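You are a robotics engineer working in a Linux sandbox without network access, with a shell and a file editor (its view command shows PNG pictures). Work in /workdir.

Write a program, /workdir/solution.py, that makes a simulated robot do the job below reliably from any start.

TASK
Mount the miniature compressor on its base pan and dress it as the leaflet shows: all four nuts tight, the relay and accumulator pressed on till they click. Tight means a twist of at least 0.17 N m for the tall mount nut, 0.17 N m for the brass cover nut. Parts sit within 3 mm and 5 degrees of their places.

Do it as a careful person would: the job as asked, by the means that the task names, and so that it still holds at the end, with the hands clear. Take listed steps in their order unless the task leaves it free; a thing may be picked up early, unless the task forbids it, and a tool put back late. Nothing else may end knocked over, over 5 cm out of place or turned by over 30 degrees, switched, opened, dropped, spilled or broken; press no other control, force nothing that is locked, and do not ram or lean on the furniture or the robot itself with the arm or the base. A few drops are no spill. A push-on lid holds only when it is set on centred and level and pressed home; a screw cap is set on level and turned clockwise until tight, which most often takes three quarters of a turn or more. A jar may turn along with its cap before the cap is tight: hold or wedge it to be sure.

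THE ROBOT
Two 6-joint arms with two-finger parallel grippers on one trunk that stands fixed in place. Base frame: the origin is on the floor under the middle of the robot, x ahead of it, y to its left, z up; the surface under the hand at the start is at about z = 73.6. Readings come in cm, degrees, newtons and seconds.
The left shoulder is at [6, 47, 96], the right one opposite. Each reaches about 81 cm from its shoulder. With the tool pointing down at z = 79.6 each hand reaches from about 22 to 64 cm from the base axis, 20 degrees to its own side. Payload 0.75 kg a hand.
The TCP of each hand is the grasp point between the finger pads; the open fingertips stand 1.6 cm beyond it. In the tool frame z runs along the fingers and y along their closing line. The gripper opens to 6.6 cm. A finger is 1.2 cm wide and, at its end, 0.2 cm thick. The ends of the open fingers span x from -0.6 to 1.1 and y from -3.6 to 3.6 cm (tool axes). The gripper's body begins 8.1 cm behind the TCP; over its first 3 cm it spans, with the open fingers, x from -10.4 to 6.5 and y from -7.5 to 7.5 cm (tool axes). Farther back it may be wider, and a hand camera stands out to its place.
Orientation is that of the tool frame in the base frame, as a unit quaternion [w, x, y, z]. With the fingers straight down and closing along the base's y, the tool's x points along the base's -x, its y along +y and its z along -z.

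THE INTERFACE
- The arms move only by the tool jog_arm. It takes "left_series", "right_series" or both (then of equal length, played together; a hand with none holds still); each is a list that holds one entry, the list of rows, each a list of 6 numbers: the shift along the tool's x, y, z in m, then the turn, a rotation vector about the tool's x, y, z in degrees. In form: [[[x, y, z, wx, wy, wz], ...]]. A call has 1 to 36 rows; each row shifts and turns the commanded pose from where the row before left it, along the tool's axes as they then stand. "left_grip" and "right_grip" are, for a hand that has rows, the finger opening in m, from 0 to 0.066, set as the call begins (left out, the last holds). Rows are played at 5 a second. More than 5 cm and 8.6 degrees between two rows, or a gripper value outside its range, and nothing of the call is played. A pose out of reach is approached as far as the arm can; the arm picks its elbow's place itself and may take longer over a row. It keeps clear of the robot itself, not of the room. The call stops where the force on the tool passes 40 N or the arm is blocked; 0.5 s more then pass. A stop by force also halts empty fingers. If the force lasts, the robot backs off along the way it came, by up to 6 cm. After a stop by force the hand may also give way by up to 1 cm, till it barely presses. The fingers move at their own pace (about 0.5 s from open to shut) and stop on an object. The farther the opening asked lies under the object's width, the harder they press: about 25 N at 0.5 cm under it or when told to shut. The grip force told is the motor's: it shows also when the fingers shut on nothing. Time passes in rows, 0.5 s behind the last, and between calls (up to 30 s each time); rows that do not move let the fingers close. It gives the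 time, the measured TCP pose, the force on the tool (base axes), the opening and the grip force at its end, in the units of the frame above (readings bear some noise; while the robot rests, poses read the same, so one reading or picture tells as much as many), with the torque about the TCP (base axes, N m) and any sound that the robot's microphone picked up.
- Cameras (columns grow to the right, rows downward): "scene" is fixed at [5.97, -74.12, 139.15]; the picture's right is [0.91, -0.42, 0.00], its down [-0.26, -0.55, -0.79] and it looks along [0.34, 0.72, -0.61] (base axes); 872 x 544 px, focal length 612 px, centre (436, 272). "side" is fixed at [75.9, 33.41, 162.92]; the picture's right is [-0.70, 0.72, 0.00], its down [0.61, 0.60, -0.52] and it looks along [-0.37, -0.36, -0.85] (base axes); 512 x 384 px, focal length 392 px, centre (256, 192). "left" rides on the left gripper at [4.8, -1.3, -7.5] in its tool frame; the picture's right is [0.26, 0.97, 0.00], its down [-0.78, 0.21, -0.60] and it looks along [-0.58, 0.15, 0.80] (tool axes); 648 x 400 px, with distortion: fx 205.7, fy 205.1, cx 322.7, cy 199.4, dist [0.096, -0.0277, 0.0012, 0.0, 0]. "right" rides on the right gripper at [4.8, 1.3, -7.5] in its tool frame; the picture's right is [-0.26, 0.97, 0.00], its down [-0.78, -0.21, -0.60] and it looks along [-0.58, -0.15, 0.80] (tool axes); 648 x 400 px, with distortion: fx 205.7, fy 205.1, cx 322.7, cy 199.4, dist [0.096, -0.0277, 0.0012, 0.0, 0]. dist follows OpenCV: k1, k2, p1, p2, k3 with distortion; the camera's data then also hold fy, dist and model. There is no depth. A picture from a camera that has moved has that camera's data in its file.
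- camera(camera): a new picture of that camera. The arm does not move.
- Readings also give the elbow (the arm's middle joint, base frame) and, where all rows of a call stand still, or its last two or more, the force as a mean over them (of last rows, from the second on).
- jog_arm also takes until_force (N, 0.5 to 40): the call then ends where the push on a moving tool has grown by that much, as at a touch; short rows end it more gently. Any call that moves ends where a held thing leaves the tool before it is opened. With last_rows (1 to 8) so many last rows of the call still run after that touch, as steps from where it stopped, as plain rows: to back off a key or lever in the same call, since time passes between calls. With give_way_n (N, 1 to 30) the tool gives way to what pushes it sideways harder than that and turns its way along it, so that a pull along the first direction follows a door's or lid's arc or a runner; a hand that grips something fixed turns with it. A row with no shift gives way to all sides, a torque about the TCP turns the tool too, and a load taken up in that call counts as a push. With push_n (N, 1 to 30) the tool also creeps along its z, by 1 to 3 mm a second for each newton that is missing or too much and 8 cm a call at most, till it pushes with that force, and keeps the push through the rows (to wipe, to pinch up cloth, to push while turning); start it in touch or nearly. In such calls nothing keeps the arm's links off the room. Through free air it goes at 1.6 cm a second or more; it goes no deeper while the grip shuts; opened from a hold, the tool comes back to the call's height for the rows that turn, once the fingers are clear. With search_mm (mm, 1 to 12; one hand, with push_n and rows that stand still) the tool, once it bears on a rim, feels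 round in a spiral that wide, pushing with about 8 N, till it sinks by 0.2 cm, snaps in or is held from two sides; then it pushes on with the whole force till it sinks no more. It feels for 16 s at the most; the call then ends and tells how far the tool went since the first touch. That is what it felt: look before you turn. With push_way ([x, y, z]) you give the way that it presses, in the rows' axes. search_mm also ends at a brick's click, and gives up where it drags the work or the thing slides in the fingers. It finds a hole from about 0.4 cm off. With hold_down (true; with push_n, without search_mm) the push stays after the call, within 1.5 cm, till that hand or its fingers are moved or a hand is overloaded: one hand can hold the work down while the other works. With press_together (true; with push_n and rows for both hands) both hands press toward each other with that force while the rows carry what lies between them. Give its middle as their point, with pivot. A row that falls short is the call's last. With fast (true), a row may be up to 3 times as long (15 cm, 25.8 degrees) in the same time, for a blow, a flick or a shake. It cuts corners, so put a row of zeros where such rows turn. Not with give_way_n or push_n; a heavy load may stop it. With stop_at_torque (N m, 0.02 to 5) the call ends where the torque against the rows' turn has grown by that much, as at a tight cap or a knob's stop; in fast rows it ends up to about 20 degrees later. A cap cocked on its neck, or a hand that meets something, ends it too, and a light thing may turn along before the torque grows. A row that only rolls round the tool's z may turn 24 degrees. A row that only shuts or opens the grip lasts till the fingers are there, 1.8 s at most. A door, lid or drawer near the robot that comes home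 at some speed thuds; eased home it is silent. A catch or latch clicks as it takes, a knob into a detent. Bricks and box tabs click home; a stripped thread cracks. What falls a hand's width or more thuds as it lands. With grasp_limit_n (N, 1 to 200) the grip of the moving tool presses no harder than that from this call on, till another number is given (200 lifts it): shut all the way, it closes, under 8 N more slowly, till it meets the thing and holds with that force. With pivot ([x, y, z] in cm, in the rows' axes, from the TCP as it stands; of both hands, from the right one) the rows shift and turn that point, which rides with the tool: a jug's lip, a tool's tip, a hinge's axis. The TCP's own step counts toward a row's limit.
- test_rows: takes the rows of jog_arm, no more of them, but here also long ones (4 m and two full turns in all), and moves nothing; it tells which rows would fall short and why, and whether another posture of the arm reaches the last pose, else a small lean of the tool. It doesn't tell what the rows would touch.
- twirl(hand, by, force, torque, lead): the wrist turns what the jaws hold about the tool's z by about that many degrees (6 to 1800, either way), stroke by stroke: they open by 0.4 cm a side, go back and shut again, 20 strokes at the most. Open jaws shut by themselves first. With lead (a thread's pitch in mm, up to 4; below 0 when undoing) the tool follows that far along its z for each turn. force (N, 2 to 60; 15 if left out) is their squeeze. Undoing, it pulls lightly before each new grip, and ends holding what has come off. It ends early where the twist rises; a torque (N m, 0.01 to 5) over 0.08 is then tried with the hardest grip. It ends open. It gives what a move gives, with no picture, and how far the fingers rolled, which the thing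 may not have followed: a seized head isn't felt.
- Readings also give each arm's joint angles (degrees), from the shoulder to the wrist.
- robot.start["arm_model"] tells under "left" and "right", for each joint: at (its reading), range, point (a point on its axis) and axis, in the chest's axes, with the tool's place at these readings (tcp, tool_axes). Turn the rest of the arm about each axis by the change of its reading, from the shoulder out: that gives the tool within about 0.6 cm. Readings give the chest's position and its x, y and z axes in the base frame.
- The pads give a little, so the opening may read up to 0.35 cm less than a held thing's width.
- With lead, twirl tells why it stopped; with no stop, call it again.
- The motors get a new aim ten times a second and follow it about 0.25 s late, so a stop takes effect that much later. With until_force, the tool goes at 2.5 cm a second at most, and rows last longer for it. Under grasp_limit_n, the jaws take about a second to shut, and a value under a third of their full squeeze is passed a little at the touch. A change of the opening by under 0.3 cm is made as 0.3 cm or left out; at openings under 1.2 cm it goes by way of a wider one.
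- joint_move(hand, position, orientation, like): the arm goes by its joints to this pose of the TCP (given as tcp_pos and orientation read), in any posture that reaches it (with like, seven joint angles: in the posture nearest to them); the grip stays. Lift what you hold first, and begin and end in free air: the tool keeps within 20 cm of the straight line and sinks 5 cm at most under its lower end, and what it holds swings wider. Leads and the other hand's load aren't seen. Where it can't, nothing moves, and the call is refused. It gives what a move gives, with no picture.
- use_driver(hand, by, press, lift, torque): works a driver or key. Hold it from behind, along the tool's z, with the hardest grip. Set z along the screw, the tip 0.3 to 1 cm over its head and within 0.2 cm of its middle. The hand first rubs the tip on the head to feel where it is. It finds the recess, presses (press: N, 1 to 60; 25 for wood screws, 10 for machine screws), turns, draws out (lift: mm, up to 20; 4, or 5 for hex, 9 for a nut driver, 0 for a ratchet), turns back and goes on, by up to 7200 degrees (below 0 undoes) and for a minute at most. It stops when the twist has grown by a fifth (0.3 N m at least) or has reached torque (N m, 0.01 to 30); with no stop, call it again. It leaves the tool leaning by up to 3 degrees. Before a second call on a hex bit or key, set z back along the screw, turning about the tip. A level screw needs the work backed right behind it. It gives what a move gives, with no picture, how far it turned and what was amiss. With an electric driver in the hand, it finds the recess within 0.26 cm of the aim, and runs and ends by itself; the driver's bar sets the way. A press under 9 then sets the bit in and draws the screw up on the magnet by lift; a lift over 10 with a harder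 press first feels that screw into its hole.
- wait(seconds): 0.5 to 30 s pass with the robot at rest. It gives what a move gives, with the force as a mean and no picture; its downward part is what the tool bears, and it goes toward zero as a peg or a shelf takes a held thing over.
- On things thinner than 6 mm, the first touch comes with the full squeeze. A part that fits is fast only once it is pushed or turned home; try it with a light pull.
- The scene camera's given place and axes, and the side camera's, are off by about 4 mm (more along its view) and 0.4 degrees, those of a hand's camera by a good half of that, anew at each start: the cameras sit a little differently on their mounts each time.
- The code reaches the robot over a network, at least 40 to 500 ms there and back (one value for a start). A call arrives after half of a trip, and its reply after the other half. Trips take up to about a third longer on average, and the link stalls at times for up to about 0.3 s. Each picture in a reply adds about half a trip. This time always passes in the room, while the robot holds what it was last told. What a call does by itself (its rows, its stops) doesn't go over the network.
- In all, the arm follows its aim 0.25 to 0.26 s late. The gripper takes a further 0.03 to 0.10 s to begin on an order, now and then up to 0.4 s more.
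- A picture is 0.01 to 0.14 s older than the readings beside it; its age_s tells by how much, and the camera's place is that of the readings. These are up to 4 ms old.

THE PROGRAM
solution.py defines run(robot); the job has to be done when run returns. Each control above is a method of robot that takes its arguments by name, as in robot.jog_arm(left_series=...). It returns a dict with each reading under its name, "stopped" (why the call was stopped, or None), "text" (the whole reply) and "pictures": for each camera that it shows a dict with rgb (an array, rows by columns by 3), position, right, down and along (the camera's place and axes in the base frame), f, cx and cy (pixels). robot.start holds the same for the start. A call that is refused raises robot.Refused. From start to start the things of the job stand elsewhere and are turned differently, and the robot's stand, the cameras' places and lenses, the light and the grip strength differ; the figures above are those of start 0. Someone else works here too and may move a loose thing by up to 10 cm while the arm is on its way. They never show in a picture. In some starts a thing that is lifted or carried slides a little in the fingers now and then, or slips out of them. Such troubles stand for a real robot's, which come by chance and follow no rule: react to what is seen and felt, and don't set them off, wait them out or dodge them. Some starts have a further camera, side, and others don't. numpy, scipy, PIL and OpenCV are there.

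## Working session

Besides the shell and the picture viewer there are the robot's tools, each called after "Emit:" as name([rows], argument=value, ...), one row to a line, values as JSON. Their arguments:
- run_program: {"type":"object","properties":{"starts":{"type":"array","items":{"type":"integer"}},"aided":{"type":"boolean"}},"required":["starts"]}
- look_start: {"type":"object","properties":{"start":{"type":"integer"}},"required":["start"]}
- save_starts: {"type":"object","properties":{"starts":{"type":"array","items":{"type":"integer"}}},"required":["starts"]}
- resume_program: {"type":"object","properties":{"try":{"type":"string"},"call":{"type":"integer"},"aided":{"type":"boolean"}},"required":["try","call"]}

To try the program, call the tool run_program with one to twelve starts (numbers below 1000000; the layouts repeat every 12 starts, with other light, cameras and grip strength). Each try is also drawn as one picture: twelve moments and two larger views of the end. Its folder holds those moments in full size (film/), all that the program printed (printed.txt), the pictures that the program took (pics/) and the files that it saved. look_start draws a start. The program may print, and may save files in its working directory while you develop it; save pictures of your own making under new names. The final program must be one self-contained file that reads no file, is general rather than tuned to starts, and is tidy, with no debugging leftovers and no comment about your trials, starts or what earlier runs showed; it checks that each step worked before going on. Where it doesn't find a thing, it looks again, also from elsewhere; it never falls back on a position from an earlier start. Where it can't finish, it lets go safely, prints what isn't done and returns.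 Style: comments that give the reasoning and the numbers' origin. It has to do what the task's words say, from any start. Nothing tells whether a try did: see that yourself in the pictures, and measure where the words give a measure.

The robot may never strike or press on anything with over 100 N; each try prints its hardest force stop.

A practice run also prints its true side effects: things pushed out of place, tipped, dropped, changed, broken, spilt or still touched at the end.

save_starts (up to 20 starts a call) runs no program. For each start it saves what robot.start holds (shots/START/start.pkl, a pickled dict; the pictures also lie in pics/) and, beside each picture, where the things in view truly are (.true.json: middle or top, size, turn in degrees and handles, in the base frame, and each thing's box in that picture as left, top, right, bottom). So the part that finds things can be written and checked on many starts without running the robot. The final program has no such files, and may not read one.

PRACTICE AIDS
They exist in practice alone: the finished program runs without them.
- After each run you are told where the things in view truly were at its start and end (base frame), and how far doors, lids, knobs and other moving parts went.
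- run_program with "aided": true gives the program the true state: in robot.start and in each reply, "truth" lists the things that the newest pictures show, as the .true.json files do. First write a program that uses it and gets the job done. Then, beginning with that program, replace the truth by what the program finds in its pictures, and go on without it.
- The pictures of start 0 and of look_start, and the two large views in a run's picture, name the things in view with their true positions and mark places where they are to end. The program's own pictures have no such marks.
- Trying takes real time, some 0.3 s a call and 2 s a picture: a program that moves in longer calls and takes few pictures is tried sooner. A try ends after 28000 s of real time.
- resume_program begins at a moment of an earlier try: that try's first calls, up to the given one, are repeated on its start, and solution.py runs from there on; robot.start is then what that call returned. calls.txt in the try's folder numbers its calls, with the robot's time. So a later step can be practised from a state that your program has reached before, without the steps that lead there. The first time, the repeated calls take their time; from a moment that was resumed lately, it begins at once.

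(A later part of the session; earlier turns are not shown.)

```bash
cd /workdir && cat src/30* src/40*
```

```text
# ---------------------------------------------------------------------------------------------
# One arm: its readings, their calibration, and moves that allow for its soft joints.
# ---------------------------------------------------------------------------------------------

# The unknown errors of an arm, with the spread to be expected of each: joint zeros, sag of four
# joints under gravity, the base's shift and lean, the hand camera's turn and shift on its mount.
ERROR_SPREAD = np.array([3.0] * 6 + [0.3] * 4 + [0.3] * 3 + [0.2] * 2 + [0.25] * 3 + [0.3] * 3)
# Measured on the arms in free air: a joint's command leads its reading by its gravity load times
# the first figure, and by the second (friction) in the way it last moved.
GRAVITY_LEAD = np.array([0.0, -1.16, -0.5, -0.4, -0.2, 0.0])
FRICTION_LEAD = np.array([0.08, 0.88, 0.42, 0.12, 0.24, 0.12])
# N m per radian, from how the force readings grow with a joint's lag.
STIFFNESS = np.array([63.0, 260.0, 270.0, 80.0, 100.0, 9.0])
# A row may be 5 cm and 8.6 degrees long, a pure roll 24 degrees.
ROW_SHIFT, ROW_TURN, ROW_ROLL = 4.5, 8.2, 23.0
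FULL_GRIP = 200    # the value that lifts the limit on the grip


def gravity_loads(q):
    """The share of its greatest gravity load that each joint bears."""
    upper, fore, twist, pitch = np.radians([q[1] + 11, q[1] + q[2], q[3], q[4]])
    return np.array([0, 0.6 * (math.sin(upper) + math.sin(fore)), math.sin(fore),
                     -math.sin(pitch) * math.sin(fore) * math.sin(twist),
                     math.cos(pitch) * math.sin(fore) * math.cos(twist) + math.sin(pitch) * math.cos(fore), 0])


def row_count(A, B, shift=ROW_SHIFT, turn=ROW_TURN):
    D = inverse(A) @ B
    return max(1, math.ceil(norm(D[:3, 3]) / shift), math.ceil(norm(rotvec(D)) / turn))


def eased(count):
    """Shares of a way for count full rows, with shorter ones at the ends so that nothing swings."""
    steps = np.array([0.5] + [1.0] * (count - 1) + [0.4, 0.1])
    return np.cumsum(steps) / steps.sum()


class Arm:
    def __init__(self, robot, hand):
        self.robot, self.hand = robot, hand
        self.chain = Chain(hand, [6, -47 * MIRROR[hand], 96])
        self.mounts, self.clicked = [], False
        self.set_errors(np.zeros(len(ERROR_SPREAD)))
        self.note(robot.start)
        self.command = self.q.copy()
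        self.command_known = False
        self.way, self.trim = np.zeros(6), np.zeros(6)
        self.held, self.hold, self.depth_error = None, None, 0.0

    # Readings

    def note(self, reply):
        """The tool's pose is told more finely than the joint angles, so these are taken from it."""
        w, *xyz = reply[self.hand + "_orientation"]
        R = spatial.transform.Rotation.from_quat([*xyz, w]).as_matrix()
        flipped = reply[self.hand + "_joint angles"][5] < 0
        self.q = self.chain.solve(pose(R, reply[self.hand + "_tcp_pos"]), flipped)
        self.opening = reply[self.hand + "_gripper_width"]
        self.force = np.array(reply[self.hand + "_force"], float)
        self.moment = np.array(reply[self.hand + "_moment"], float)
        self.clicked |= bool(re.search("heard.*(snap|click)", reply["text"]))
        self.stopped = bool(reply["stopped"]) or "out of reach" in reply["text"]

    def set_errors(self, errors):
        self.errors = errors
        shoulder = self.chain.shoulder
        self.base = pose(rot([*errors[13:15], 0]), shoulder + errors[10:13]) @ pose(None, -shoulder)
        self.mount_error = pose(rot(errors[15:18]), errors[18:21])

    def joint_errors(self, q):
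        """What the joints truly stand beyond their readings q."""
        return self.errors[:6] + gravity_loads(q) * [0, *self.errors[6:10], 0]

    def tool_at(self, q):
        return self.base @ self.chain.forward(q + self.joint_errors(q))

    def camera_at(self, q):
        return self.tool_at(q) @ self.mount @ self.mount_error

    @property
    def tool(self):
        return self.tool_at(self.q)

    @property
    def weight(self):
        return self.held.kind.weight if self.held else 0.0

    def joints_for(self, T):
        """The readings at which the tool truly stands at T."""
        q = self.chain.solve(inverse(self.base) @ T)
        return q - self.joint_errors(q - self.errors[:6])

    def jacobian(self, q, point):
        """How a point of the tool shifts (cm) and the tool turns with a degree of each joint."""
        T = self.chain.forward(q)
        moved = [self.chain.forward(q + step) for step in 1e-3 * np.eye(6)]
        return np.array([[*(apply(U, point) - apply(T, point)), *rotvec(U[:3, :3] @ T[:3, :3].T)] for U in moved]).T / 1e-3

    def lead_for(self, q, point, force, moment=(0, 0, 0)):
        """How far the joints' commands must lead for a point of the tool to exert a force."""
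        J = self.jacobian(q, point)
        return np.degrees((np.degrees(J[:3].T @ force) / 100 + J[3:].T @ moment) / STIFFNESS)

    def overreach(self, T):
        """How much too far out the tool is for the shoulder to raise the compressor. That joint's motor
        stalls with the middle of hand and load 53 cm from it; beyond, it can still hold and lower them."""
        return max(0.0, norm((apply(T, [0, 0, -6]) - self.chain.shoulder)[:2]) - 51.5)

    def holding(self, q):
        """The command that holds the arm at the readings q, with what it carries."""
        command = q + GRAVITY_LEAD * gravity_loads(q) + self.trim
        return command + self.lead_for(q, PAD, self.weight * UP) if self.weight else command

    def look(self):
        """A picture from this hand's camera."""
        picture = self.robot.camera(camera=self.hand)["pictures"][self.hand]
        u, _, vt = np.linalg.svd(np.column_stack([picture["right"], picture["down"], picture["along"]]))
        told = pose(u @ vt, picture["position"])
        if len(self.mounts) < 12:
            # Readings are rounded, so the camera's nominal mount is a mean over the first pictures.
            self.mounts.append(inverse(self.chain.forward(self.q)) @ told)
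            self.mount = np.mean(self.mounts, axis=0)
        return View(self, picture, told)

    # Moves

    def send(self, rows, opening=None, **options):
        """Play rows, in as many calls as it takes. It ends early where the robot stops a call."""
        if opening is not None:
            options[self.hand + "_grip"] = min(0.066, max(0.0, opening / 100))
        for first in range(0, len(rows), 36):
            self.note(self.robot.jog_arm(**{self.hand + "_series": [rows[first:first + 36]]}, **options))
            if self.stopped or "push_n" in options:
                stopped = self.stopped
                self.regain_command()
                self.stopped = stopped
                break

    def play(self, commands, **options):
        """Send joint commands as rows."""
        rows, T = [], self.chain.forward(self.command)
        for q in commands:
            start, end = T, self.chain.forward(q)
            count = row_count(start, end)
            for i in range(1, count + 1):
                before, T = T, between(start, end, i / count)
                step = inverse(before) @ T
                rows.append(np.concatenate([step[:3, 3] / 100, rotvec(step)]).round(7).tolist())
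        self.command = np.array(commands[-1])
        self.send(rows, **options)

    def roll(self, by, pace=ROW_ROLL, still=0, **options):
        """Turn about the tool's z, clockwise as the wrist sees it, and then keep still for some rows."""
        count = max(1, math.ceil(abs(by) / pace))
        self.command[5] += by * MIRROR[self.hand]
        self.send([[0.0] * 5 + [float(by / count)]] * count + [[0.0] * 6] * still, **options)

    def restate(self, q):
        """Rows are relative, so they carry any error in the command on; a joint move sets it anew."""
        T = self.chain.forward(q)
        x, y, z, w = spatial.transform.Rotation.from_matrix(T[:3, :3]).as_quat().tolist()
        self.command = np.array(q, float)
        try:
            self.note(self.robot.joint_move(hand=self.hand, position=T[:3, 3].tolist(), orientation=[w, x, y, z],
                                            like=np.insert(q, 2, 0.0).tolist()))
            self.command_known = not self.stopped
        except self.robot.Refused:
            self.command_known = False

    def regain_command(self):
        """Stay put. The robot moves the command by itself at a stop, in a push, and where it leads far."""
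        self.way[:] = 0
        self.restate(self.holding(self.q))

    def without_shoulder(self, q, last):
        """The joints that give q's height and lean without raising the shoulder, and so farther out."""
        T = self.tool_at(q)
        for shift in np.arange(0, 20, 0.05):
            q = self.joints_for(shifted(T, shift * unit((T[:3, 3] - self.chain.shoulder) * [1, 1, 0])))
            if q[1] >= last[1]:
                break
        return q

    def follow(self, goals, free=True, **options):
        """Pass through these joint readings. Each joint's command leads by what gravity and
        friction take; part of what a move through free air still misses is added to the next."""
        last, commands = self.q, []
        for q in goals:
            if self.weight and q[1] < last[1] and self.overreach(self.tool_at(last)) > 1.2:
                q = self.without_shoulder(q, last)
            self.way = np.clip(self.way + (q - last) / 0.2, -1, 1)
            last = q
            commands.append(self.holding(q) + FRICTION_LEAD * (1 + self.weight / 16) * self.way)
        self.play(commands, **options)
        if free and not self.stopped:
            if not self.command_known or np.abs(last - self.q + self.trim).max() > 1.3:
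                log("   WATCHDOG", last - self.q, self.trim)
                self.restate(self.command)
            self.trim = np.clip(self.trim + 0.4 * (last - self.q), -1.2, 1.2)

    def glide(self, T, pace=1.0, start=None, **options):
        """Go straight to T, by pace cm a row."""
        start = self.tool if start is None else start
        shares = eased(row_count(start, T, pace, min(ROW_TURN, 5 * pace)))
        self.follow([self.joints_for(between(start, T, t)) for t in shares], **options)

    def lift(self, height):
        """Rise straight up. A load holds the soft joints back, so the aim goes on by what is missing."""
        start, aim = self.tool, 0.0
        while self.miss(start)[2] < height - 0.4 and aim < height + 2.5:
            before, aim = aim, aim + height - self.miss(start)[2]
            self.glide(shifted(start, aim * UP), 0.5, shifted(start, before * UP), free=False)
            if self.stopped:
                break

    def miss(self, T, point=PAD):
        return apply(self.tool, point) - apply(T, point)

    def nudge(self, shift, point):
        """A small level step, made by waist and wrist alone: shoulder and elbow stick."""
        J = self.jacobian(self.q, point) * np.array([[10, 10, 0, 1, 1, 1]]).T
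        change = np.zeros(6)
        change[[0, 3, 4, 5]] = np.linalg.lstsq(J[:, [0, 3, 4, 5]], [*(10 * shift[:2]), 0, 0, 0, 0], rcond=None)[0]
        self.trim += 0.5 * change
        self.play([self.command + change])

    def settle(self, T, point=PAD, within=0.06, within_height=0.2):
        """Correct in free air until the given point of the tool is where T has it. A move
        scatters by 0.7 mm sideways and 2 mm in height, so this takes a few tries. Returns
        whether it came near at least."""
        for _ in range(10):
            miss = self.miss(T, point)
            if self.borne() > 7:
                break
            if abs(miss[2]) > within_height:
                self.glide(T, 0.4)
            elif norm(miss[:2]) > within:
                self.nudge(-0.9 * miss, point)
            else:
                break
        return norm(self.miss(T, point)) < 0.3 + within_height

    def pause(self, rows=3, **options):
        self.send([[0.0] * 6] * rows, **options)

    def set_opening(self, opening):
        self.pause(4, opening=opening)

    def squeeze(self, force=FULL_GRIP):
        self.pause(4 if force == FULL_GRIP else 6, opening=0.0, grasp_limit_n=force)

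    # Moves in touch

    def rest(self, T=None, point=PAD, push=0.0):
        """Aim at T without a lead for friction, so that nothing creeps, and let a point of the tool
        press straight down. Merely aiming lower would also push sideways, as the joints give unevenly."""
        q = self.q if T is None else self.joints_for(T)
        goal = self.holding(q) + self.lead_for(q, point, -push * UP)
        self.way[:] = 0
        self.play([self.command + share * (goal - self.command) for share in (0.4, 0.8, 1, 1)])

    def press(self, T, point, push):
        """Press down on what the tool touches, on the plumb line through T."""
        self.rest(shifted(T, self.miss(T, point)[2] * UP), point, push)

    def borne(self):
        """The force with which something bears the tool. Friction alone reads as up to 4 N."""
        return self.force[2] + self.weight

    def lower(self, T, point, lowest):
        """Sink along the plumb line through T till something bears the tool, or till it has passed
        the lowest height. Returns the height above T."""
        aim = self.miss(T, point)[2]
        while aim > lowest - 0.8 and self.miss(T, point)[2] > lowest and self.borne() < 5.5:
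            step = min(0.4, self.miss(T, point)[2] - lowest + 0.15)
            self.follow([self.joints_for(shifted(T, (aim - share * step) * UP)) for share in (0.4, 0.75, 1)], free=False)
            aim -= step
            log("    lower", aim, self.miss(T, point), self.force)
        return self.miss(T, point)[2]
# ---------------------------------------------------------------------------------------------
# Pictures from the hand cameras, and the arms' calibration from them.
# ---------------------------------------------------------------------------------------------

class View:
    def __init__(self, arm, picture, told):
        self.arm, self.told, self.opening = arm, told, arm.opening
        self.rgb = np.ascontiguousarray(picture["rgb"], np.uint8)
        self.focal = np.array([picture["f"], picture.get("fy", picture["f"])], float)
        # The given centre counts from the picture's corner, array indices from a pixel's middle.
        self.centre = np.array([picture["cx"], picture["cy"]], float) - 0.5
        self.dist = np.array(picture.get("dist", np.zeros(5)), float)
        self.locate()

    def locate(self):
        """Place the camera by the arm's present calibration."""
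        self.q = self.arm.chain.solve(self.told @ inverse(self.arm.mount))
        self.tool = self.arm.tool_at(self.q)
        self.camera = self.arm.camera_at(self.q)
        self.eye = self.camera[:3, 3]

    def project(self, points):
        """Pixels of points; those behind the camera or far outside its field get -1000."""
        c = (np.asarray(points, float) - self.eye) @ self.camera[:3, :3]
        depth = np.maximum(c[..., 2], 1e-3)
        x, y = c[..., 0] / depth, c[..., 1] / depth
        r2 = x * x + y * y
        k1, k2, p1, p2, k3 = self.dist
        radial = 1 + r2 * (k1 + r2 * (k2 + r2 * k3))
        uv = np.stack([x * radial + 2 * p1 * x * y + p2 * (r2 + 2 * x * x),
                       y * radial + 2 * p2 * x * y + p1 * (r2 + 2 * y * y)], axis=-1) * self.focal + self.centre
        return np.where((r2 < 3.2)[..., None], uv, -1000.0)

    def colours(self, uv):
        """The picture's colours at a two-dimensional array of pixels."""
        return cv2.remap(self.rgb, uv.astype(np.float32), None, cv2.INTER_LINEAR,
                         borderMode=cv2.BORDER_REPLICATE).astype(np.float32)

    def slopes(self, pixels):
        """Pixels as x / z and y / z in the camera's frame."""
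        K = np.array([[self.focal[0], 0, self.centre[0]], [0, self.focal[1], self.centre[1]], [0, 0, 1]])
        return cv2.undistortPointsIter(np.asarray(pixels, float).reshape(-1, 1, 2), K, self.dist,
                                       None, None, (3, 30, 1e-8)).reshape(-1, 2)

    def free_mask(self, margin=4):
        """The pixels that the hand's own fingers leave free."""
        mask = np.ones(self.rgb.shape[:2], np.uint8)
        share = np.linspace(0, 1, 25)[:, None, None, None]
        for finger in gripper(self.opening)[:2]:
            corners = apply(self.tool, finger.corners)
            uv = self.project((share * corners[:, None] + (1 - share) * corners).reshape(-1, 3))
            cv2.fillConvexPoly(mask, cv2.convexHull(uv[uv[:, 0] > -999].round().astype(np.int32)), 0)
        return cv2.erode(mask, np.ones((2 * margin + 1,) * 2, np.uint8), borderValue=0)


class Features:
    """The small SIFT features of a view, and their matches with those of other views."""

    def __init__(self, view):
        # The square root brings out the pattern of the dim floor.
        grey = np.sqrt(255.0 * cv2.cvtColor(view.rgb, cv2.COLOR_RGB2GRAY)).astype(np.uint8)
        sift = cv2.SIFT_create(contrastThreshold=0.008, enable_precise_upscale=True)
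        keys = [key for key in sift.detect(grey, view.free_mask(6)) if key.size < 10]
        keys, descriptors = sift.compute(grey, sorted(keys, key=lambda key: -key.response)[:800])
        if len(keys) < 2:
            keys, descriptors = [cv2.KeyPoint(0, 0, 1)] * 2, np.ones((2, 128), np.float32)
        self.view = view
        self.slopes = view.slopes([key.pt for key in keys])
        self.descriptors = np.sqrt(descriptors / descriptors.sum(1, keepdims=True))
        self.alike = {}

    def rays(self, which):
        return unit(np.column_stack([self.slopes[which], np.ones(len(which))])) @ self.view.camera[:3, :3].T

    def matches(self, other, clearness, gate):
        """Rows (ratio, own number, other number) of mutual best matches whose runner-up is
        clearly worse and whose rays pass each other within gate degrees."""
        if other not in self.alike:
            likeness = self.descriptors @ other.descriptors.T
            best = likeness.argmax(1)
            own = np.flatnonzero(likeness.argmax(0)[best] == np.arange(len(best)))
            gaps = np.sqrt(np.maximum(2 + 2 * np.partition(-likeness[own], 1, axis=1)[:, :2], 1e-9))
            self.alike[other] = gaps[:, 0] / gaps[:, 1], own, best[own]
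        ratio, own, theirs = self.alike[other]
        planes = unit(np.cross(other.view.eye - self.view.eye, self.rays(own)))
        keep = (ratio < clearness) & (np.abs((planes * other.rays(theirs)).sum(1)) < math.radians(gate))
        return zip(ratio[keep], own[keep], theirs[keep])


def feature_tracks(features, clearness, gate):
    """For each spot of the room, {view number: feature number}. The clearest matches are joined
    first, and none that would put a spot twice into one view."""
    links = sorted((ratio, i, a, j, b) for i, j in itertools.combinations(range(len(features)), 2)
                   for ratio, a, b in features[i].matches(features[j], clearness, gate))
    track_of = {}
    for _, i, a, j, b in links:
        one, two = track_of.setdefault((i, a), {i: a}), track_of.setdefault((j, b), {j: b})
        if one.keys().isdisjoint(two):
            one.update(two)
            track_of.update(dict.fromkeys(two.items(), one))
    return list({id(track): track for track in track_of.values() if len(track) >= 3}.values())


def camera_derivatives(arms, views):
    """How each camera shifts and turns (radians, own axes) with each error of the arms."""
    size, step = len(ERROR_SPREAD), 1e-3
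    derivatives = np.zeros((len(views), 6, size * len(arms)))
    for n, arm in enumerate(arms):
        errors = arm.errors
        for k in range(size):
            arm.set_errors(errors + step * np.eye(size)[k])
            for i, view in enumerate(views):
                if view.arm is arm:
                    T = arm.camera_at(view.q)
                    derivatives[i, :3, n * size + k] = (T[:3, 3] - view.eye) / step
                    derivatives[i, 3:, n * size + k] = np.radians(rotvec(inverse(view.camera) @ T)) / step
        arm.set_errors(errors)
    return derivatives


def calibrate(arms, features, gate):
    """Bundle adjustment: find the arms' errors with which all views agree on where the spots of
    the room are. The cameras are off by less than gate degrees beforehand. Returns the
    well-fixed spots."""
    views = [f.view for f in features]
    tracks = feature_tracks(features, 0.75 if gate > 2 else 0.9, gate)
    if len(tracks) < 30:
        raise Trouble("too little detail in the pictures to calibrate the arms")
    spot = np.array([n for n, track in enumerate(tracks) for _ in track])
    seen_in = np.array([i for track in tracks for i in track])
    slopes = np.array([features[i].slopes[k] for track in tracks for i, k in track.items()])
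    firsts = np.flatnonzero(np.diff(spot, prepend=-1))
    prior = 1 / np.tile(ERROR_SPREAD, len(arms)) ** 2
    focal, noise = views[0].focal[0], 0.4

    def per_spot(values):
        return np.add.reduceat(values, firsts)

    spots = None
    for round_number in range(14 if gate > 2 else 6):
        for view in views:
            view.locate()
        cameras = np.array([view.camera for view in views])[seen_in]
        R, eyes = cameras[:, :3, :3], cameras[:, :3, 3]
        rays = unit(np.einsum("nij,nj->ni", R, np.column_stack([slopes, np.ones(len(slopes))])))
        if round_number in (0, 3, 6):
            # Intersect the rays; a faint pull to 50 cm keeps nearly parallel ones in front.
            across = np.eye(3) - rays[:, :, None] * rays[:, None, :]
            pull = 2e-5 * gate ** 2 * 0.3 ** round_number
            spots = np.linalg.solve(per_spot(across + pull * np.eye(3)),
                                    per_spot(across @ eyes[..., None] + pull * (eyes + 50 * rays)[..., None]))[..., 0]
            derivatives = camera_derivatives(arms, views)[seen_in]
        c = np.einsum("ni,nij->nj", spots[spot] - eyes, R)
        depth = np.maximum(c[:, 2:], 3)
        misses = (c[:, :2] / depth - slopes) * focal
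        miss = np.linalg.norm(misses, axis=1)
        weight = (c[:, 2] > 3) / noise / np.sqrt(1 + (miss / max(noise, 3 * gate * 0.6 ** round_number)) ** 2)
        J = np.zeros((len(c), 2, 3))
        J[:, 0, 0] = J[:, 1, 1] = 1
        J[:, :, 2] = -c[:, :2] / depth
        J *= (weight * focal / depth[:, 0])[:, None, None]
        by_spot = J @ R.transpose(0, 2, 1)
        by_error = np.concatenate([-by_spot, np.cross(J, c[:, None, :])], axis=2) @ derivatives
        misses = (misses * weight[:, None])[..., None]
        # The spots are eliminated (Schur complement), which leaves a small system in the errors.
        spread = np.linalg.inv(per_spot(by_spot.transpose(0, 2, 1) @ by_spot) + 1e-3 * np.eye(3))
        coupling = per_spot(by_error.transpose(0, 2, 1) @ by_spot)
        spot_slope = per_spot(by_spot.transpose(0, 2, 1) @ misses)
        reduced = coupling @ spread
        A = by_error.reshape(-1, len(prior))
        errors = np.concatenate([arm.errors for arm in arms])
        change = -np.linalg.solve(A.T @ A + np.diag(prior) - np.tensordot(reduced, coupling, ([0, 2], [0, 2])),
                                  A.T @ misses.ravel() + prior * errors - (reduced @ spot_slope).sum(0)[:, 0])
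        spots -= (spread @ (spot_slope + (change @ coupling)[..., None]))[..., 0]
        for arm, own in zip(arms, np.split(errors + change, len(arms))):
            arm.set_errors(own)
    for view in views:
        view.locate()
    fixed = (np.maximum.reduceat(miss, firsts) < 1.2) & (np.trace(spread, axis1=1, axis2=2) < 0.25)
    log("calibration", gate, len(tracks), fixed.sum(), np.median(miss), np.bincount(seen_in[miss < 1]))
    return spots[fixed]
```

```bash
cd /workdir && cat src/50* src/55*
```

```text
# ---------------------------------------------------------------------------------------------
# The kit's things as edge models. Their sizes were measured in calibrated close-up pictures.
# ---------------------------------------------------------------------------------------------

class Shape:
    """A thing in its own frame: points on its edges, the round flanks whose outline depends on
    the viewer, and the convex solids that it fills."""

    def __init__(self, spacing):
        self.spacing = spacing
        self.points, self.ways, self.flanks = np.zeros((0, 3)), np.zeros((0, 3)), np.zeros((0, 5))
        self.solids, self.skin = [], np.zeros((0, 3))

    def shares(self, length, least=1):
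        count = max(least, round(length / self.spacing))
        return (np.arange(count)[:, None] + 0.5) / count

    def add_edge(self, points, ways):
        self.points = np.vstack([self.points, points])
        self.ways = np.vstack([self.ways, np.broadcast_to(unit(ways), np.shape(points))])
        return self

    def line(self, a, b):
        way = np.subtract(b, a)
        return self.add_edge(a + way * self.shares(norm(way)), way)

    def frame(self, xs, ys, z):
        for x in xs:
            self.line((x, ys[0], z), (x, ys[1], z))
        for y in ys:
            self.line((xs[0], y, z), (xs[1], y, z))
        return self

    def circle(self, radius, z, centre=(0, 0)):
        points = ring(radius, z, len(self.shares(2 * math.pi * radius, 10)), centre)
        return self.add_edge(points, np.cross(UP, points - [*centre, z]))

    def turned(self, profile, centre=(0, 0), rims=(0, -1)):
        """A convex body of revolution from (radius, z) pairs; rims are those that show as edges."""
        for i in rims:
            self.circle(*profile[i], centre)
        for (r0, z0), (r1, z1) in zip(profile, profile[1:]):
            self.flanks = np.vstack([self.flanks] + [[*centre, z0 + t * (z1 - z0), r0 + t * (r1 - r0),
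                                                      (r1 - r0) / (z1 - z0)] for t in self.shares(z1 - z0)[:, 0]])
            for t in np.linspace(0, 1, 2 + int((z1 - z0) / 1.2)):
                radius = r0 + t * (r1 - r0)
                self.skin = np.vstack([self.skin, ring(radius, z0 + t * (z1 - z0), 4 + int(8 * radius), centre)])
        self.solids.append(Solid(np.vstack([ring(r, z, 16, centre) for r, z in profile])))
        return self

    def block(self, xs, ys, zs, turn=0.0):
        """A box that hides and obstructs, without edges of its own."""
        R = rot_z(turn).T
        self.solids.append(Solid(slab(xs, ys, zs) @ R))
        top = slab(*[np.linspace(a, b, 2 + int((b - a) / 0.9)) for a, b in (xs, ys)], zs[1:])
        self.skin = np.vstack([self.skin, top @ R])
        return self

    def edges(self, eye):
        """Points on the edges and outlines as seen from eye, and the edges' directions there."""
        x, y, z, radius, slope = self.flanks.T
        cosine = (radius + slope * (eye[2] - z)) / np.maximum(np.hypot(eye[0] - x, eye[1] - y), 1e-6)
        shown = np.abs(cosine) < 1
        points, ways = [self.points], [self.ways]
        for side in (-1, 1):
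            a = np.arctan2(eye[1] - y, eye[0] - x) + side * np.arccos(np.clip(cosine, -1, 1))
            points.append(np.column_stack([x + radius * np.cos(a), y + radius * np.sin(a), z])[shown])
            ways.append(unit(np.column_stack([slope * np.cos(a), slope * np.sin(a), np.ones(len(a))]))[shown])
        return np.vstack(points), np.vstack(ways)


class Kind:
    """A kind of loose part. All are round; the frame is at the middle, with z toward the top.
    holds are the part's poses in the tool frame for the ways to grip it: across its girth at
    grip_height, with the tool leaning by steps of 10 degrees. A small part that lies against
    something may also be taken by its two ends, or nearer its lower end."""

    def __init__(self, name, radius, height, grip_height, shape, rubber=False):
        self.name, self.radius, self.height, self.shape = name, radius, height, shape
        self.rubber = rubber
        self.middle, self.foot = np.zeros(3), -height / 2 * UP
        self.span = max(radius, 0.4 * height)    # its radius on the board, however it rests
        self.standoff = 4.0                      # how far the fingers back off to be clear of it
        self.weight = 0.0                        # N, as far as it shows in the force readings
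        # The rubber parts are the same either way up.
        self.flips, most_lean = ((0, 180), 90) if rubber else ((0,), 180)
        self.holds = [pose(rot_y(180 + lean), PAD) @ pose(None, -grip_height * UP) for lean in range(-most_lean, most_lean, 10)]
        if height < 3:
            self.holds += [pose(R(side), PAD) @ pose(None, rise * UP) for R, rise in ((rot_x, 0), (rot_y, 0.3)) for side in (-90, 90)]
        self.spins = [pose(rot_z(spin) @ rot_x(flip)) for spin in range(0, 360, 15) for flip in self.flips]

    def width(self, hold):
        return self.height if abs(hold[1, 2]) > 0.7 else 2 * self.radius


MOUNT = Kind("rubber mount", 1.5, 1.8, 0.2, Shape(0.3).turned([(1.49, -0.9), (1.49, 0.9)])
             .circle(0.44, -0.9).circle(0.44, 0.9), rubber=True)
BUSH = Kind("red bush", 1.15, 1.6, 0.25, Shape(0.25).turned([(1.13, -0.78), (1.13, 0.78)])
            .circle(0.43, -0.78).circle(0.43, 0.78), rubber=True)
TALL_NUT = Kind("tall nut", 1.25, 2.6, 0.8, Shape(0.25).turned([(0.8, -1.3), (0.8, -0.2)])
                .turned([(1.21, -0.2), (1.21, 1.28)]).circle(0.31, -1.3).circle(0.31, 1.3))
BRASS_NUT = Kind("brass nut", 1.2, 1.6, 0.35, Shape(0.25).turned([(0.7, -0.8), (0.7, -0.38)])
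                 .turned([(1.18, -0.38), (1.18, 0.78)]).circle(0.26, -0.8).circle(0.26, 0.8))
PROTECTOR = Kind("protector", 0.85, 2.0, 0.45, Shape(0.2).turned([(0.78, -1.0), (0.78, -0.62)], rims=[0])
                 .turned([(0.85, -0.62), (0.85, 0.9), (0.78, 1.0)]))
RELAY = Kind("relay", 1.05, 2.1, 0.3, Shape(0.25).turned([(1.05, -1.05), (1.05, 0.93), (0.95, 1.05)], rims=[0, 1, 2])
             .circle(0.55, -1.05))
COVER = Kind("cover", 2.9, 3.0, 0.3, Shape(0.45).turned([(2.9, -1.5), (2.9, 1.3), (2.7, 1.5)], rims=[0, 1])
             .circle(0.33, 1.5))
# The accumulator's lower end is the one with the collar and the thicker tube.
ACCUMULATOR = Kind("accumulator", 1.6, 8.2, 0.5, Shape(0.15).turned([(0.42, -4.1), (0.42, -3.1)], rims=[0])
                   .turned([(0.72, -3.1), (0.72, -2.85)], rims=[0])
                   .turned([(0.62, -2.85), (1.57, -2.1), (1.57, 2.15), (0.45, 3.0)], rims=[])
                   .turned([(0.35, 3.0), (0.35, 4.1)]))

# The board's frame is at the middle of its top, x away from the robot. The pan's is at the
# middle of its underside, the compressor's under its axis, both with x as the leaflet has them.
BOARD_HALF, BOARD_THICKNESS = np.array([14.5, 36.0]), 0.9
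HOLDER = np.array([-10.55, -18.5])
BOARD = Shape(1.5).frame((-14.5, 14.5), (-36, 36), 0).frame((-14.5, 14.5), (-36, 36), -BOARD_THICKNESS)
BOARD.turned([(1.3, 0), (1.3, 1.4)], HOLDER).solids.append(Solid(slab((-14.5, 14.5), (-36, 36), (-BOARD_THICKNESS, -0.25))))
BOARD.skin = np.vstack([BOARD.skin, Shape(0.5).frame((-14.5, 14.5), (-36, 36), 0).points])

PAN_HALF, PAN_FLOOR, PAN_RIM = np.array([9.5, 12.0]), 1.2, 1.8
STUD_CIRCLE = np.array([-1.0, -1.5, 0.0])
FEET = ring(7.2, 0, 3)
STUD_TOP = 5.7


def pan_shape():
    shape = Shape(0.8).frame((-9.5, 9.5), (-12, 12), PAN_RIM).frame((-9.2, 9.2), (-11.7, 11.7), PAN_RIM)
    shape.solids.append(Solid(slab((-9.5, 9.5), (-12, 12), (0, PAN_FLOOR))))
    for turn, (x, y) in zip((0, 90, 180, 270), [PAN_HALF, PAN_HALF[::-1]] * 2):
        shape.block((x - 0.3, x), (-y, y), (PAN_FLOOR, PAN_RIM), turn)
    shape.block((-9, 9), (8.9, 11.5), (PAN_FLOOR, 5.0))    # the coil
    shape.spacing = 0.3
    for stud in (STUD_CIRCLE + FEET)[:, :2]:
        shape.turned([(0.38, PAN_FLOOR), (0.38, 4.75)], stud, rims=[])
        shape.turned([(0.3, 4.75), (0.3, STUD_TOP)], stud, rims=[1])
    return shape


BODY_RADIUS, BODY_TOP, FOOT_THICKNESS, CENTRE_STUD_TOP = 2.9, 7.8, 0.2, 11.6
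POST, POCKET, SOCKET = (0, 1.5), (0, -1.5), (-5.1, 0)
POST_TOP, POCKET_TOP, SOCKET_TOP = 8.5, 8.4, 3.3


def compressor_shape():
    shape = Shape(0.5).turned([(2.8, 0.3), (2.87, BODY_TOP)], rims=[1])
    for turn, foot in zip((0, 120, 240), FEET[:, :2]):
        shape.turned([(1.4, 0), (1.4, FOOT_THICKNESS)], foot, rims=[1]).circle(0.47, FOOT_THICKNESS, foot)
        shape.block((2.5, 6.4), (-1.2, 1.2), (0, FOOT_THICKNESS + 0.1), turn)
    shape.block((2.8, 4.2), (-0.5, 0.5), (4.5, 7.6), -45)    # the red-capped tube
    shape.spacing = 0.25
    shape.turned([(0.27, BODY_TOP), (0.27, CENTRE_STUD_TOP)], rims=[1])
    shape.turned([(0.5, BODY_TOP), (0.5, POST_TOP)], POST, rims=[1])
    shape.turned([(1.13, BODY_TOP), (1.13, POCKET_TOP)], POCKET, rims=[1]).circle(0.86, POCKET_TOP, POCKET)
    return shape.turned([(0.8, 2.0), (0.8, SOCKET_TOP)], SOCKET, rims=[1]).circle(0.45, SOCKET_TOP, SOCKET)


PAN = pan_shape()
# What of the compressor looks the same from all sides.
CORE = Shape(0.5).turned([(2.8, 0.3), (2.87, BODY_TOP)], rims=[1]).turned([(0.27, BODY_TOP), (0.27, CENTRE_STUD_TOP)], rims=[1])
# Unlike the others, it matters how the compressor is turned about its axis in the hand.
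COMPRESSOR = Kind("compressor", BODY_RADIUS, CENTRE_STUD_TOP, 5.5, compressor_shape())
COMPRESSOR.holds = [hold @ spin for hold in COMPRESSOR.holds if hold[2, 2] < -0.4 for spin in COMPRESSOR.spins
                    if distances(gripper(FULLY_OPEN), apply(hold @ spin, COMPRESSOR.shape.skin)).min() > 0.35]
COMPRESSOR.spins, COMPRESSOR.middle, COMPRESSOR.foot = [np.eye(4)], 5 * UP, np.zeros(3)
COMPRESSOR.span, COMPRESSOR.standoff, COMPRESSOR.weight = 7.7, 9.0, 6.0
# A nut that is to be screwed on is held on the tool's axis.
for nut in (TALL_NUT, BRASS_NUT):
    min(nut.holds, key=lambda hold: hold[2, 2])[0, 3] = 0.0
# A stud or a piece of the rim, by which the pan is drawn along.
HANDLE = Kind("base pan", 0.5, 3.0, 0.0, None)


class Thing:
    def __init__(self, shape, T, kind=None):
        self.shape, self.T, self.kind = shape, T, kind
        self.parent = None    # what it is mounted on
        self.stopovers = []   # the poses at which it has been set down

    @property
    def at(self):
        return self.T[:3, 3]

    @property
    def axis(self):
        return self.T[:3, 2]


# ---------------------------------------------------------------------------------------------
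# Fitting edge models to pictures.
# ---------------------------------------------------------------------------------------------

# How far off a fit may begin: for a thing that lies flat on the board, and for any other.
SLIDING, LOOSE = [0.5, 0.5, 0.03, 0.05, 0.05, 2], [0.4, 0.4, 0.25, 8, 8, 12]


def hidden(points, eye, solids, margin):
    """Which points lie behind one of the solids, grown by margin, as seen from eye."""
    faces, firsts = stacked(solids)
    outside = points @ faces[:, :3].T + (faces[:, 3] - margin)
    rate = faces[:, :3] @ eye + (faces[:, 3] - margin) - outside
    crossing = -outside / np.where(rate == 0, 1e-9, rate)
    enter = np.maximum.reduceat(np.where(rate < 0, crossing, 0), firsts, axis=1)
    leave = np.minimum.reduceat(np.where(rate >= 0, crossing, 1), firsts, axis=1)
    return (np.maximum(enter, 0) < np.minimum(leave, 1)).any(1)


class Sight:
    """A view of one place in the room, with the solids that may stand in the way."""

    def __init__(self, view, centre, radius, others):
        self.view = view
        self.screens = [finger.at(view.tool) for finger in gripper(view.opening)[:2]]
        for other in others:
            start, end = apply(inverse(other.T), [centre, view.eye])
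            way = end - start
            for solid in other.shape.solids:
                share = min(1.0, max(0.0, (solid.middle - start) @ way / (way @ way)))
                if norm(start + share * way - solid.middle) < solid.radius + radius * (1 - share):
                    self.screens.append(solid.at(other.T))

    def shows(self, points):
        uv = self.view.project(points)
        shown = ((uv > 4) & (uv < np.array(self.view.rgb.shape[1::-1]) - 5)).all(1)
        shown[shown] = ~hidden(points[shown], self.view.eye, self.screens, 0.06)
        return shown


class Outline:
    """The edges of a shape at pose T that show in a sight."""

    def __init__(self, sight, shape, T):
        self.view = sight.view
        eye = apply(inverse(T), self.view.eye)
        points, ways = shape.edges(eye)
        shown = sight.shows(apply(T, points))
        shown[shown] = ~hidden(points[shown], eye, shape.solids, -0.01)
        self.own_points, self.own_ways, self.count = points[shown], ways[shown], int(shown.sum())
        self.move(T)

    def move(self, T):
        self.points = apply(T, self.own_points)
        rays = self.points - self.view.eye
        self.normals = unit(np.cross(self.own_ways @ T[:3, :3].T, rays))
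        projected = self.view.project(self.points[:, None] + 0.01 * np.eye(4, 3))
        self.uv = projected[:, 3]
        self.uv_slopes = (projected[:, :3] - projected[:, 3:]) / 0.01
        # A pixel's size at each point, and that much of a step across the edge, in the picture.
        self.pixel = np.linalg.norm(rays, axis=1) / self.view.focal[0]
        self.across = np.einsum("ni,nij->nj", self.normals * self.pixel[:, None], self.uv_slopes)

    def contrast(self, shifts, tolerance):
        """For each shift of the shape, how much more edge runs along its outline than across it."""
        across = (self.across * np.maximum(0.8, tolerance / self.pixel)[:, None])[:, None].astype(np.float32)
        along = across[..., ::-1] * np.float32([1, -1])
        uv = (self.uv[:, None] + shifts @ self.uv_slopes).astype(np.float32)
        step, slant = (cv2.transform((self.view.colours(uv + way) - self.view.colours(uv - way)) ** 2, np.ones((1, 3)))
                       for way in (across, along))
        return self.weights @ (step / (step + 6 * slant + 12 * np.sqrt(step) + 100) - 0.2)

    @property
    def weights(self):
        """Points that fall on the same pixels share their say."""
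        return 1 / np.exp(-spatial.distance.cdist(self.uv, self.uv, "sqeuclidean") / 4).sum(1)

    def nearest_edges(self, reach):
        """For each point, how far along its normal the likeliest edge of the picture lies (cm),
        and how clear it is and true in direction (0 to 1)."""
        near = np.clip(reach / self.pixel, 1.2, 12)[:, None]
        offsets = np.arange(-int(3 * near.max()) - 4, int(3 * near.max()) + 5) / 2
        uv = self.uv[:, None] + offsets[:, None] * self.across[:, None]
        along = self.across[:, None, ::-1] * [0.9, -0.9]
        one, two = self.view.colours(uv - along), self.view.colours(uv + along)
        slope = np.linalg.norm(ndimage.gaussian_filter1d(one + two, 1.3, axis=1, order=1, mode="nearest"), axis=2)
        slant = np.linalg.norm(cv2.blur(one - two, (3, 1)), axis=2)[:, 1:-1] / 1.8
        before, here, after = slope[:, :-2], slope[:, 1:-1], slope[:, 2:]
        clearness = ((here >= before) & (here > after)) * here ** 2 / (here ** 2 + 6 * slant ** 2 + 3 * here + 12)
        best = np.arange(self.count), (clearness * np.exp(-0.5 * (offsets[1:-1] / near) ** 2)).argmax(1)
        peak = (after - before)[best] / np.maximum(2 * (2 * here - before - after)[best], 1e-6)
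        return (offsets[best[1] + 1] + np.clip(peak, -1, 1) / 2) * self.pixel, clearness[best]


class Fit:
    """A shape's pose in some sights. support is the share of its shown edges that the pictures
    have, gain how many edge points that is above what a wrong pose collects."""

    def __init__(self, shape, T, sights):
        self.shape, self.T, self.sights = shape, T, sights
        self.support, self.gain, self.count = 0.0, -math.inf, 0

    def outlines(self):
        outlines = [Outline(sight, self.shape, self.T) for sight in self.sights]
        return [outline for outline in outlines if outline.count >= 5]

    def search(self, reach, step, axes=np.eye(3)):
        """Try a grid of shifts, up to reach along each of the axes (columns)."""
        counts = [round(r / step) for r in reach]
        shifts = np.array(slab(*[range(-n, n + 1) for n in counts])) * step @ axes.T
        gains = sum((outline.contrast(shifts, 0.7 * step) for outline in self.outlines()), np.zeros(len(shifts)))
        best = (gains - 1e-3 * np.linalg.norm(shifts, axis=1)).argmax()
        self.T, self.gain = shifted(self.T, shifts[best]), gains[best]
        return self

    def refine(self, spread, reach=0.25, axes=np.eye(3)):
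        """Robust least squares on the distances to the pictures' edges. spread is how far the
        pose may be off beforehand: three shifts along and three turns about the axes."""
        scale = np.kron(np.eye(2), axes) * np.concatenate([spread[:3], np.radians(spread[3:])])
        moved = np.zeros(6)
        for number in range(6):
            if number in (0, 3):
                outlines = self.outlines()
                if not outlines:
                    self.support, self.gain, self.count = 0.0, -math.inf, 0
                    return self
            near = reach * 0.6 ** number
            rows = []
            for outline in outlines:
                outline.move(self.T)
                # The camera's place is known to about 0.3 mm, however many points a view has.
                noise = np.hypot(0.5 * outline.pixel, 0.015 * math.sqrt(outline.count))
                rows.append(np.column_stack([outline.normals, np.cross(outline.points - self.T[:3, 3], outline.normals),
                                             *outline.nearest_edges(near), outline.pixel, noise]))
            rows = np.vstack(rows)
            J, (gap, clearness, pixel, noise) = rows[:, :6] @ scale, rows[:, 6:].T
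            change = np.zeros(6)
            for _ in range(4):
                agreement = clearness / (1 + ((gap - J @ change) / np.maximum(0.7 * near, 0.02 + 0.6 * pixel)) ** 2)
                weighted = J.T * (agreement / noise ** 2)
                change = np.linalg.solve(weighted @ J + np.eye(6), weighted @ gap - moved)
            moved += change
            step = scale @ change
            self.T = pose(rot(np.degrees(step[3:])) @ self.T[:3, :3], self.T[:3, 3] + step[:3])
        weights = np.concatenate([outline.weights for outline in outlines])
        self.support, self.gain, self.count = np.average(agreement, weights=weights), weights @ (agreement - 0.25), len(weights)
        return self
```

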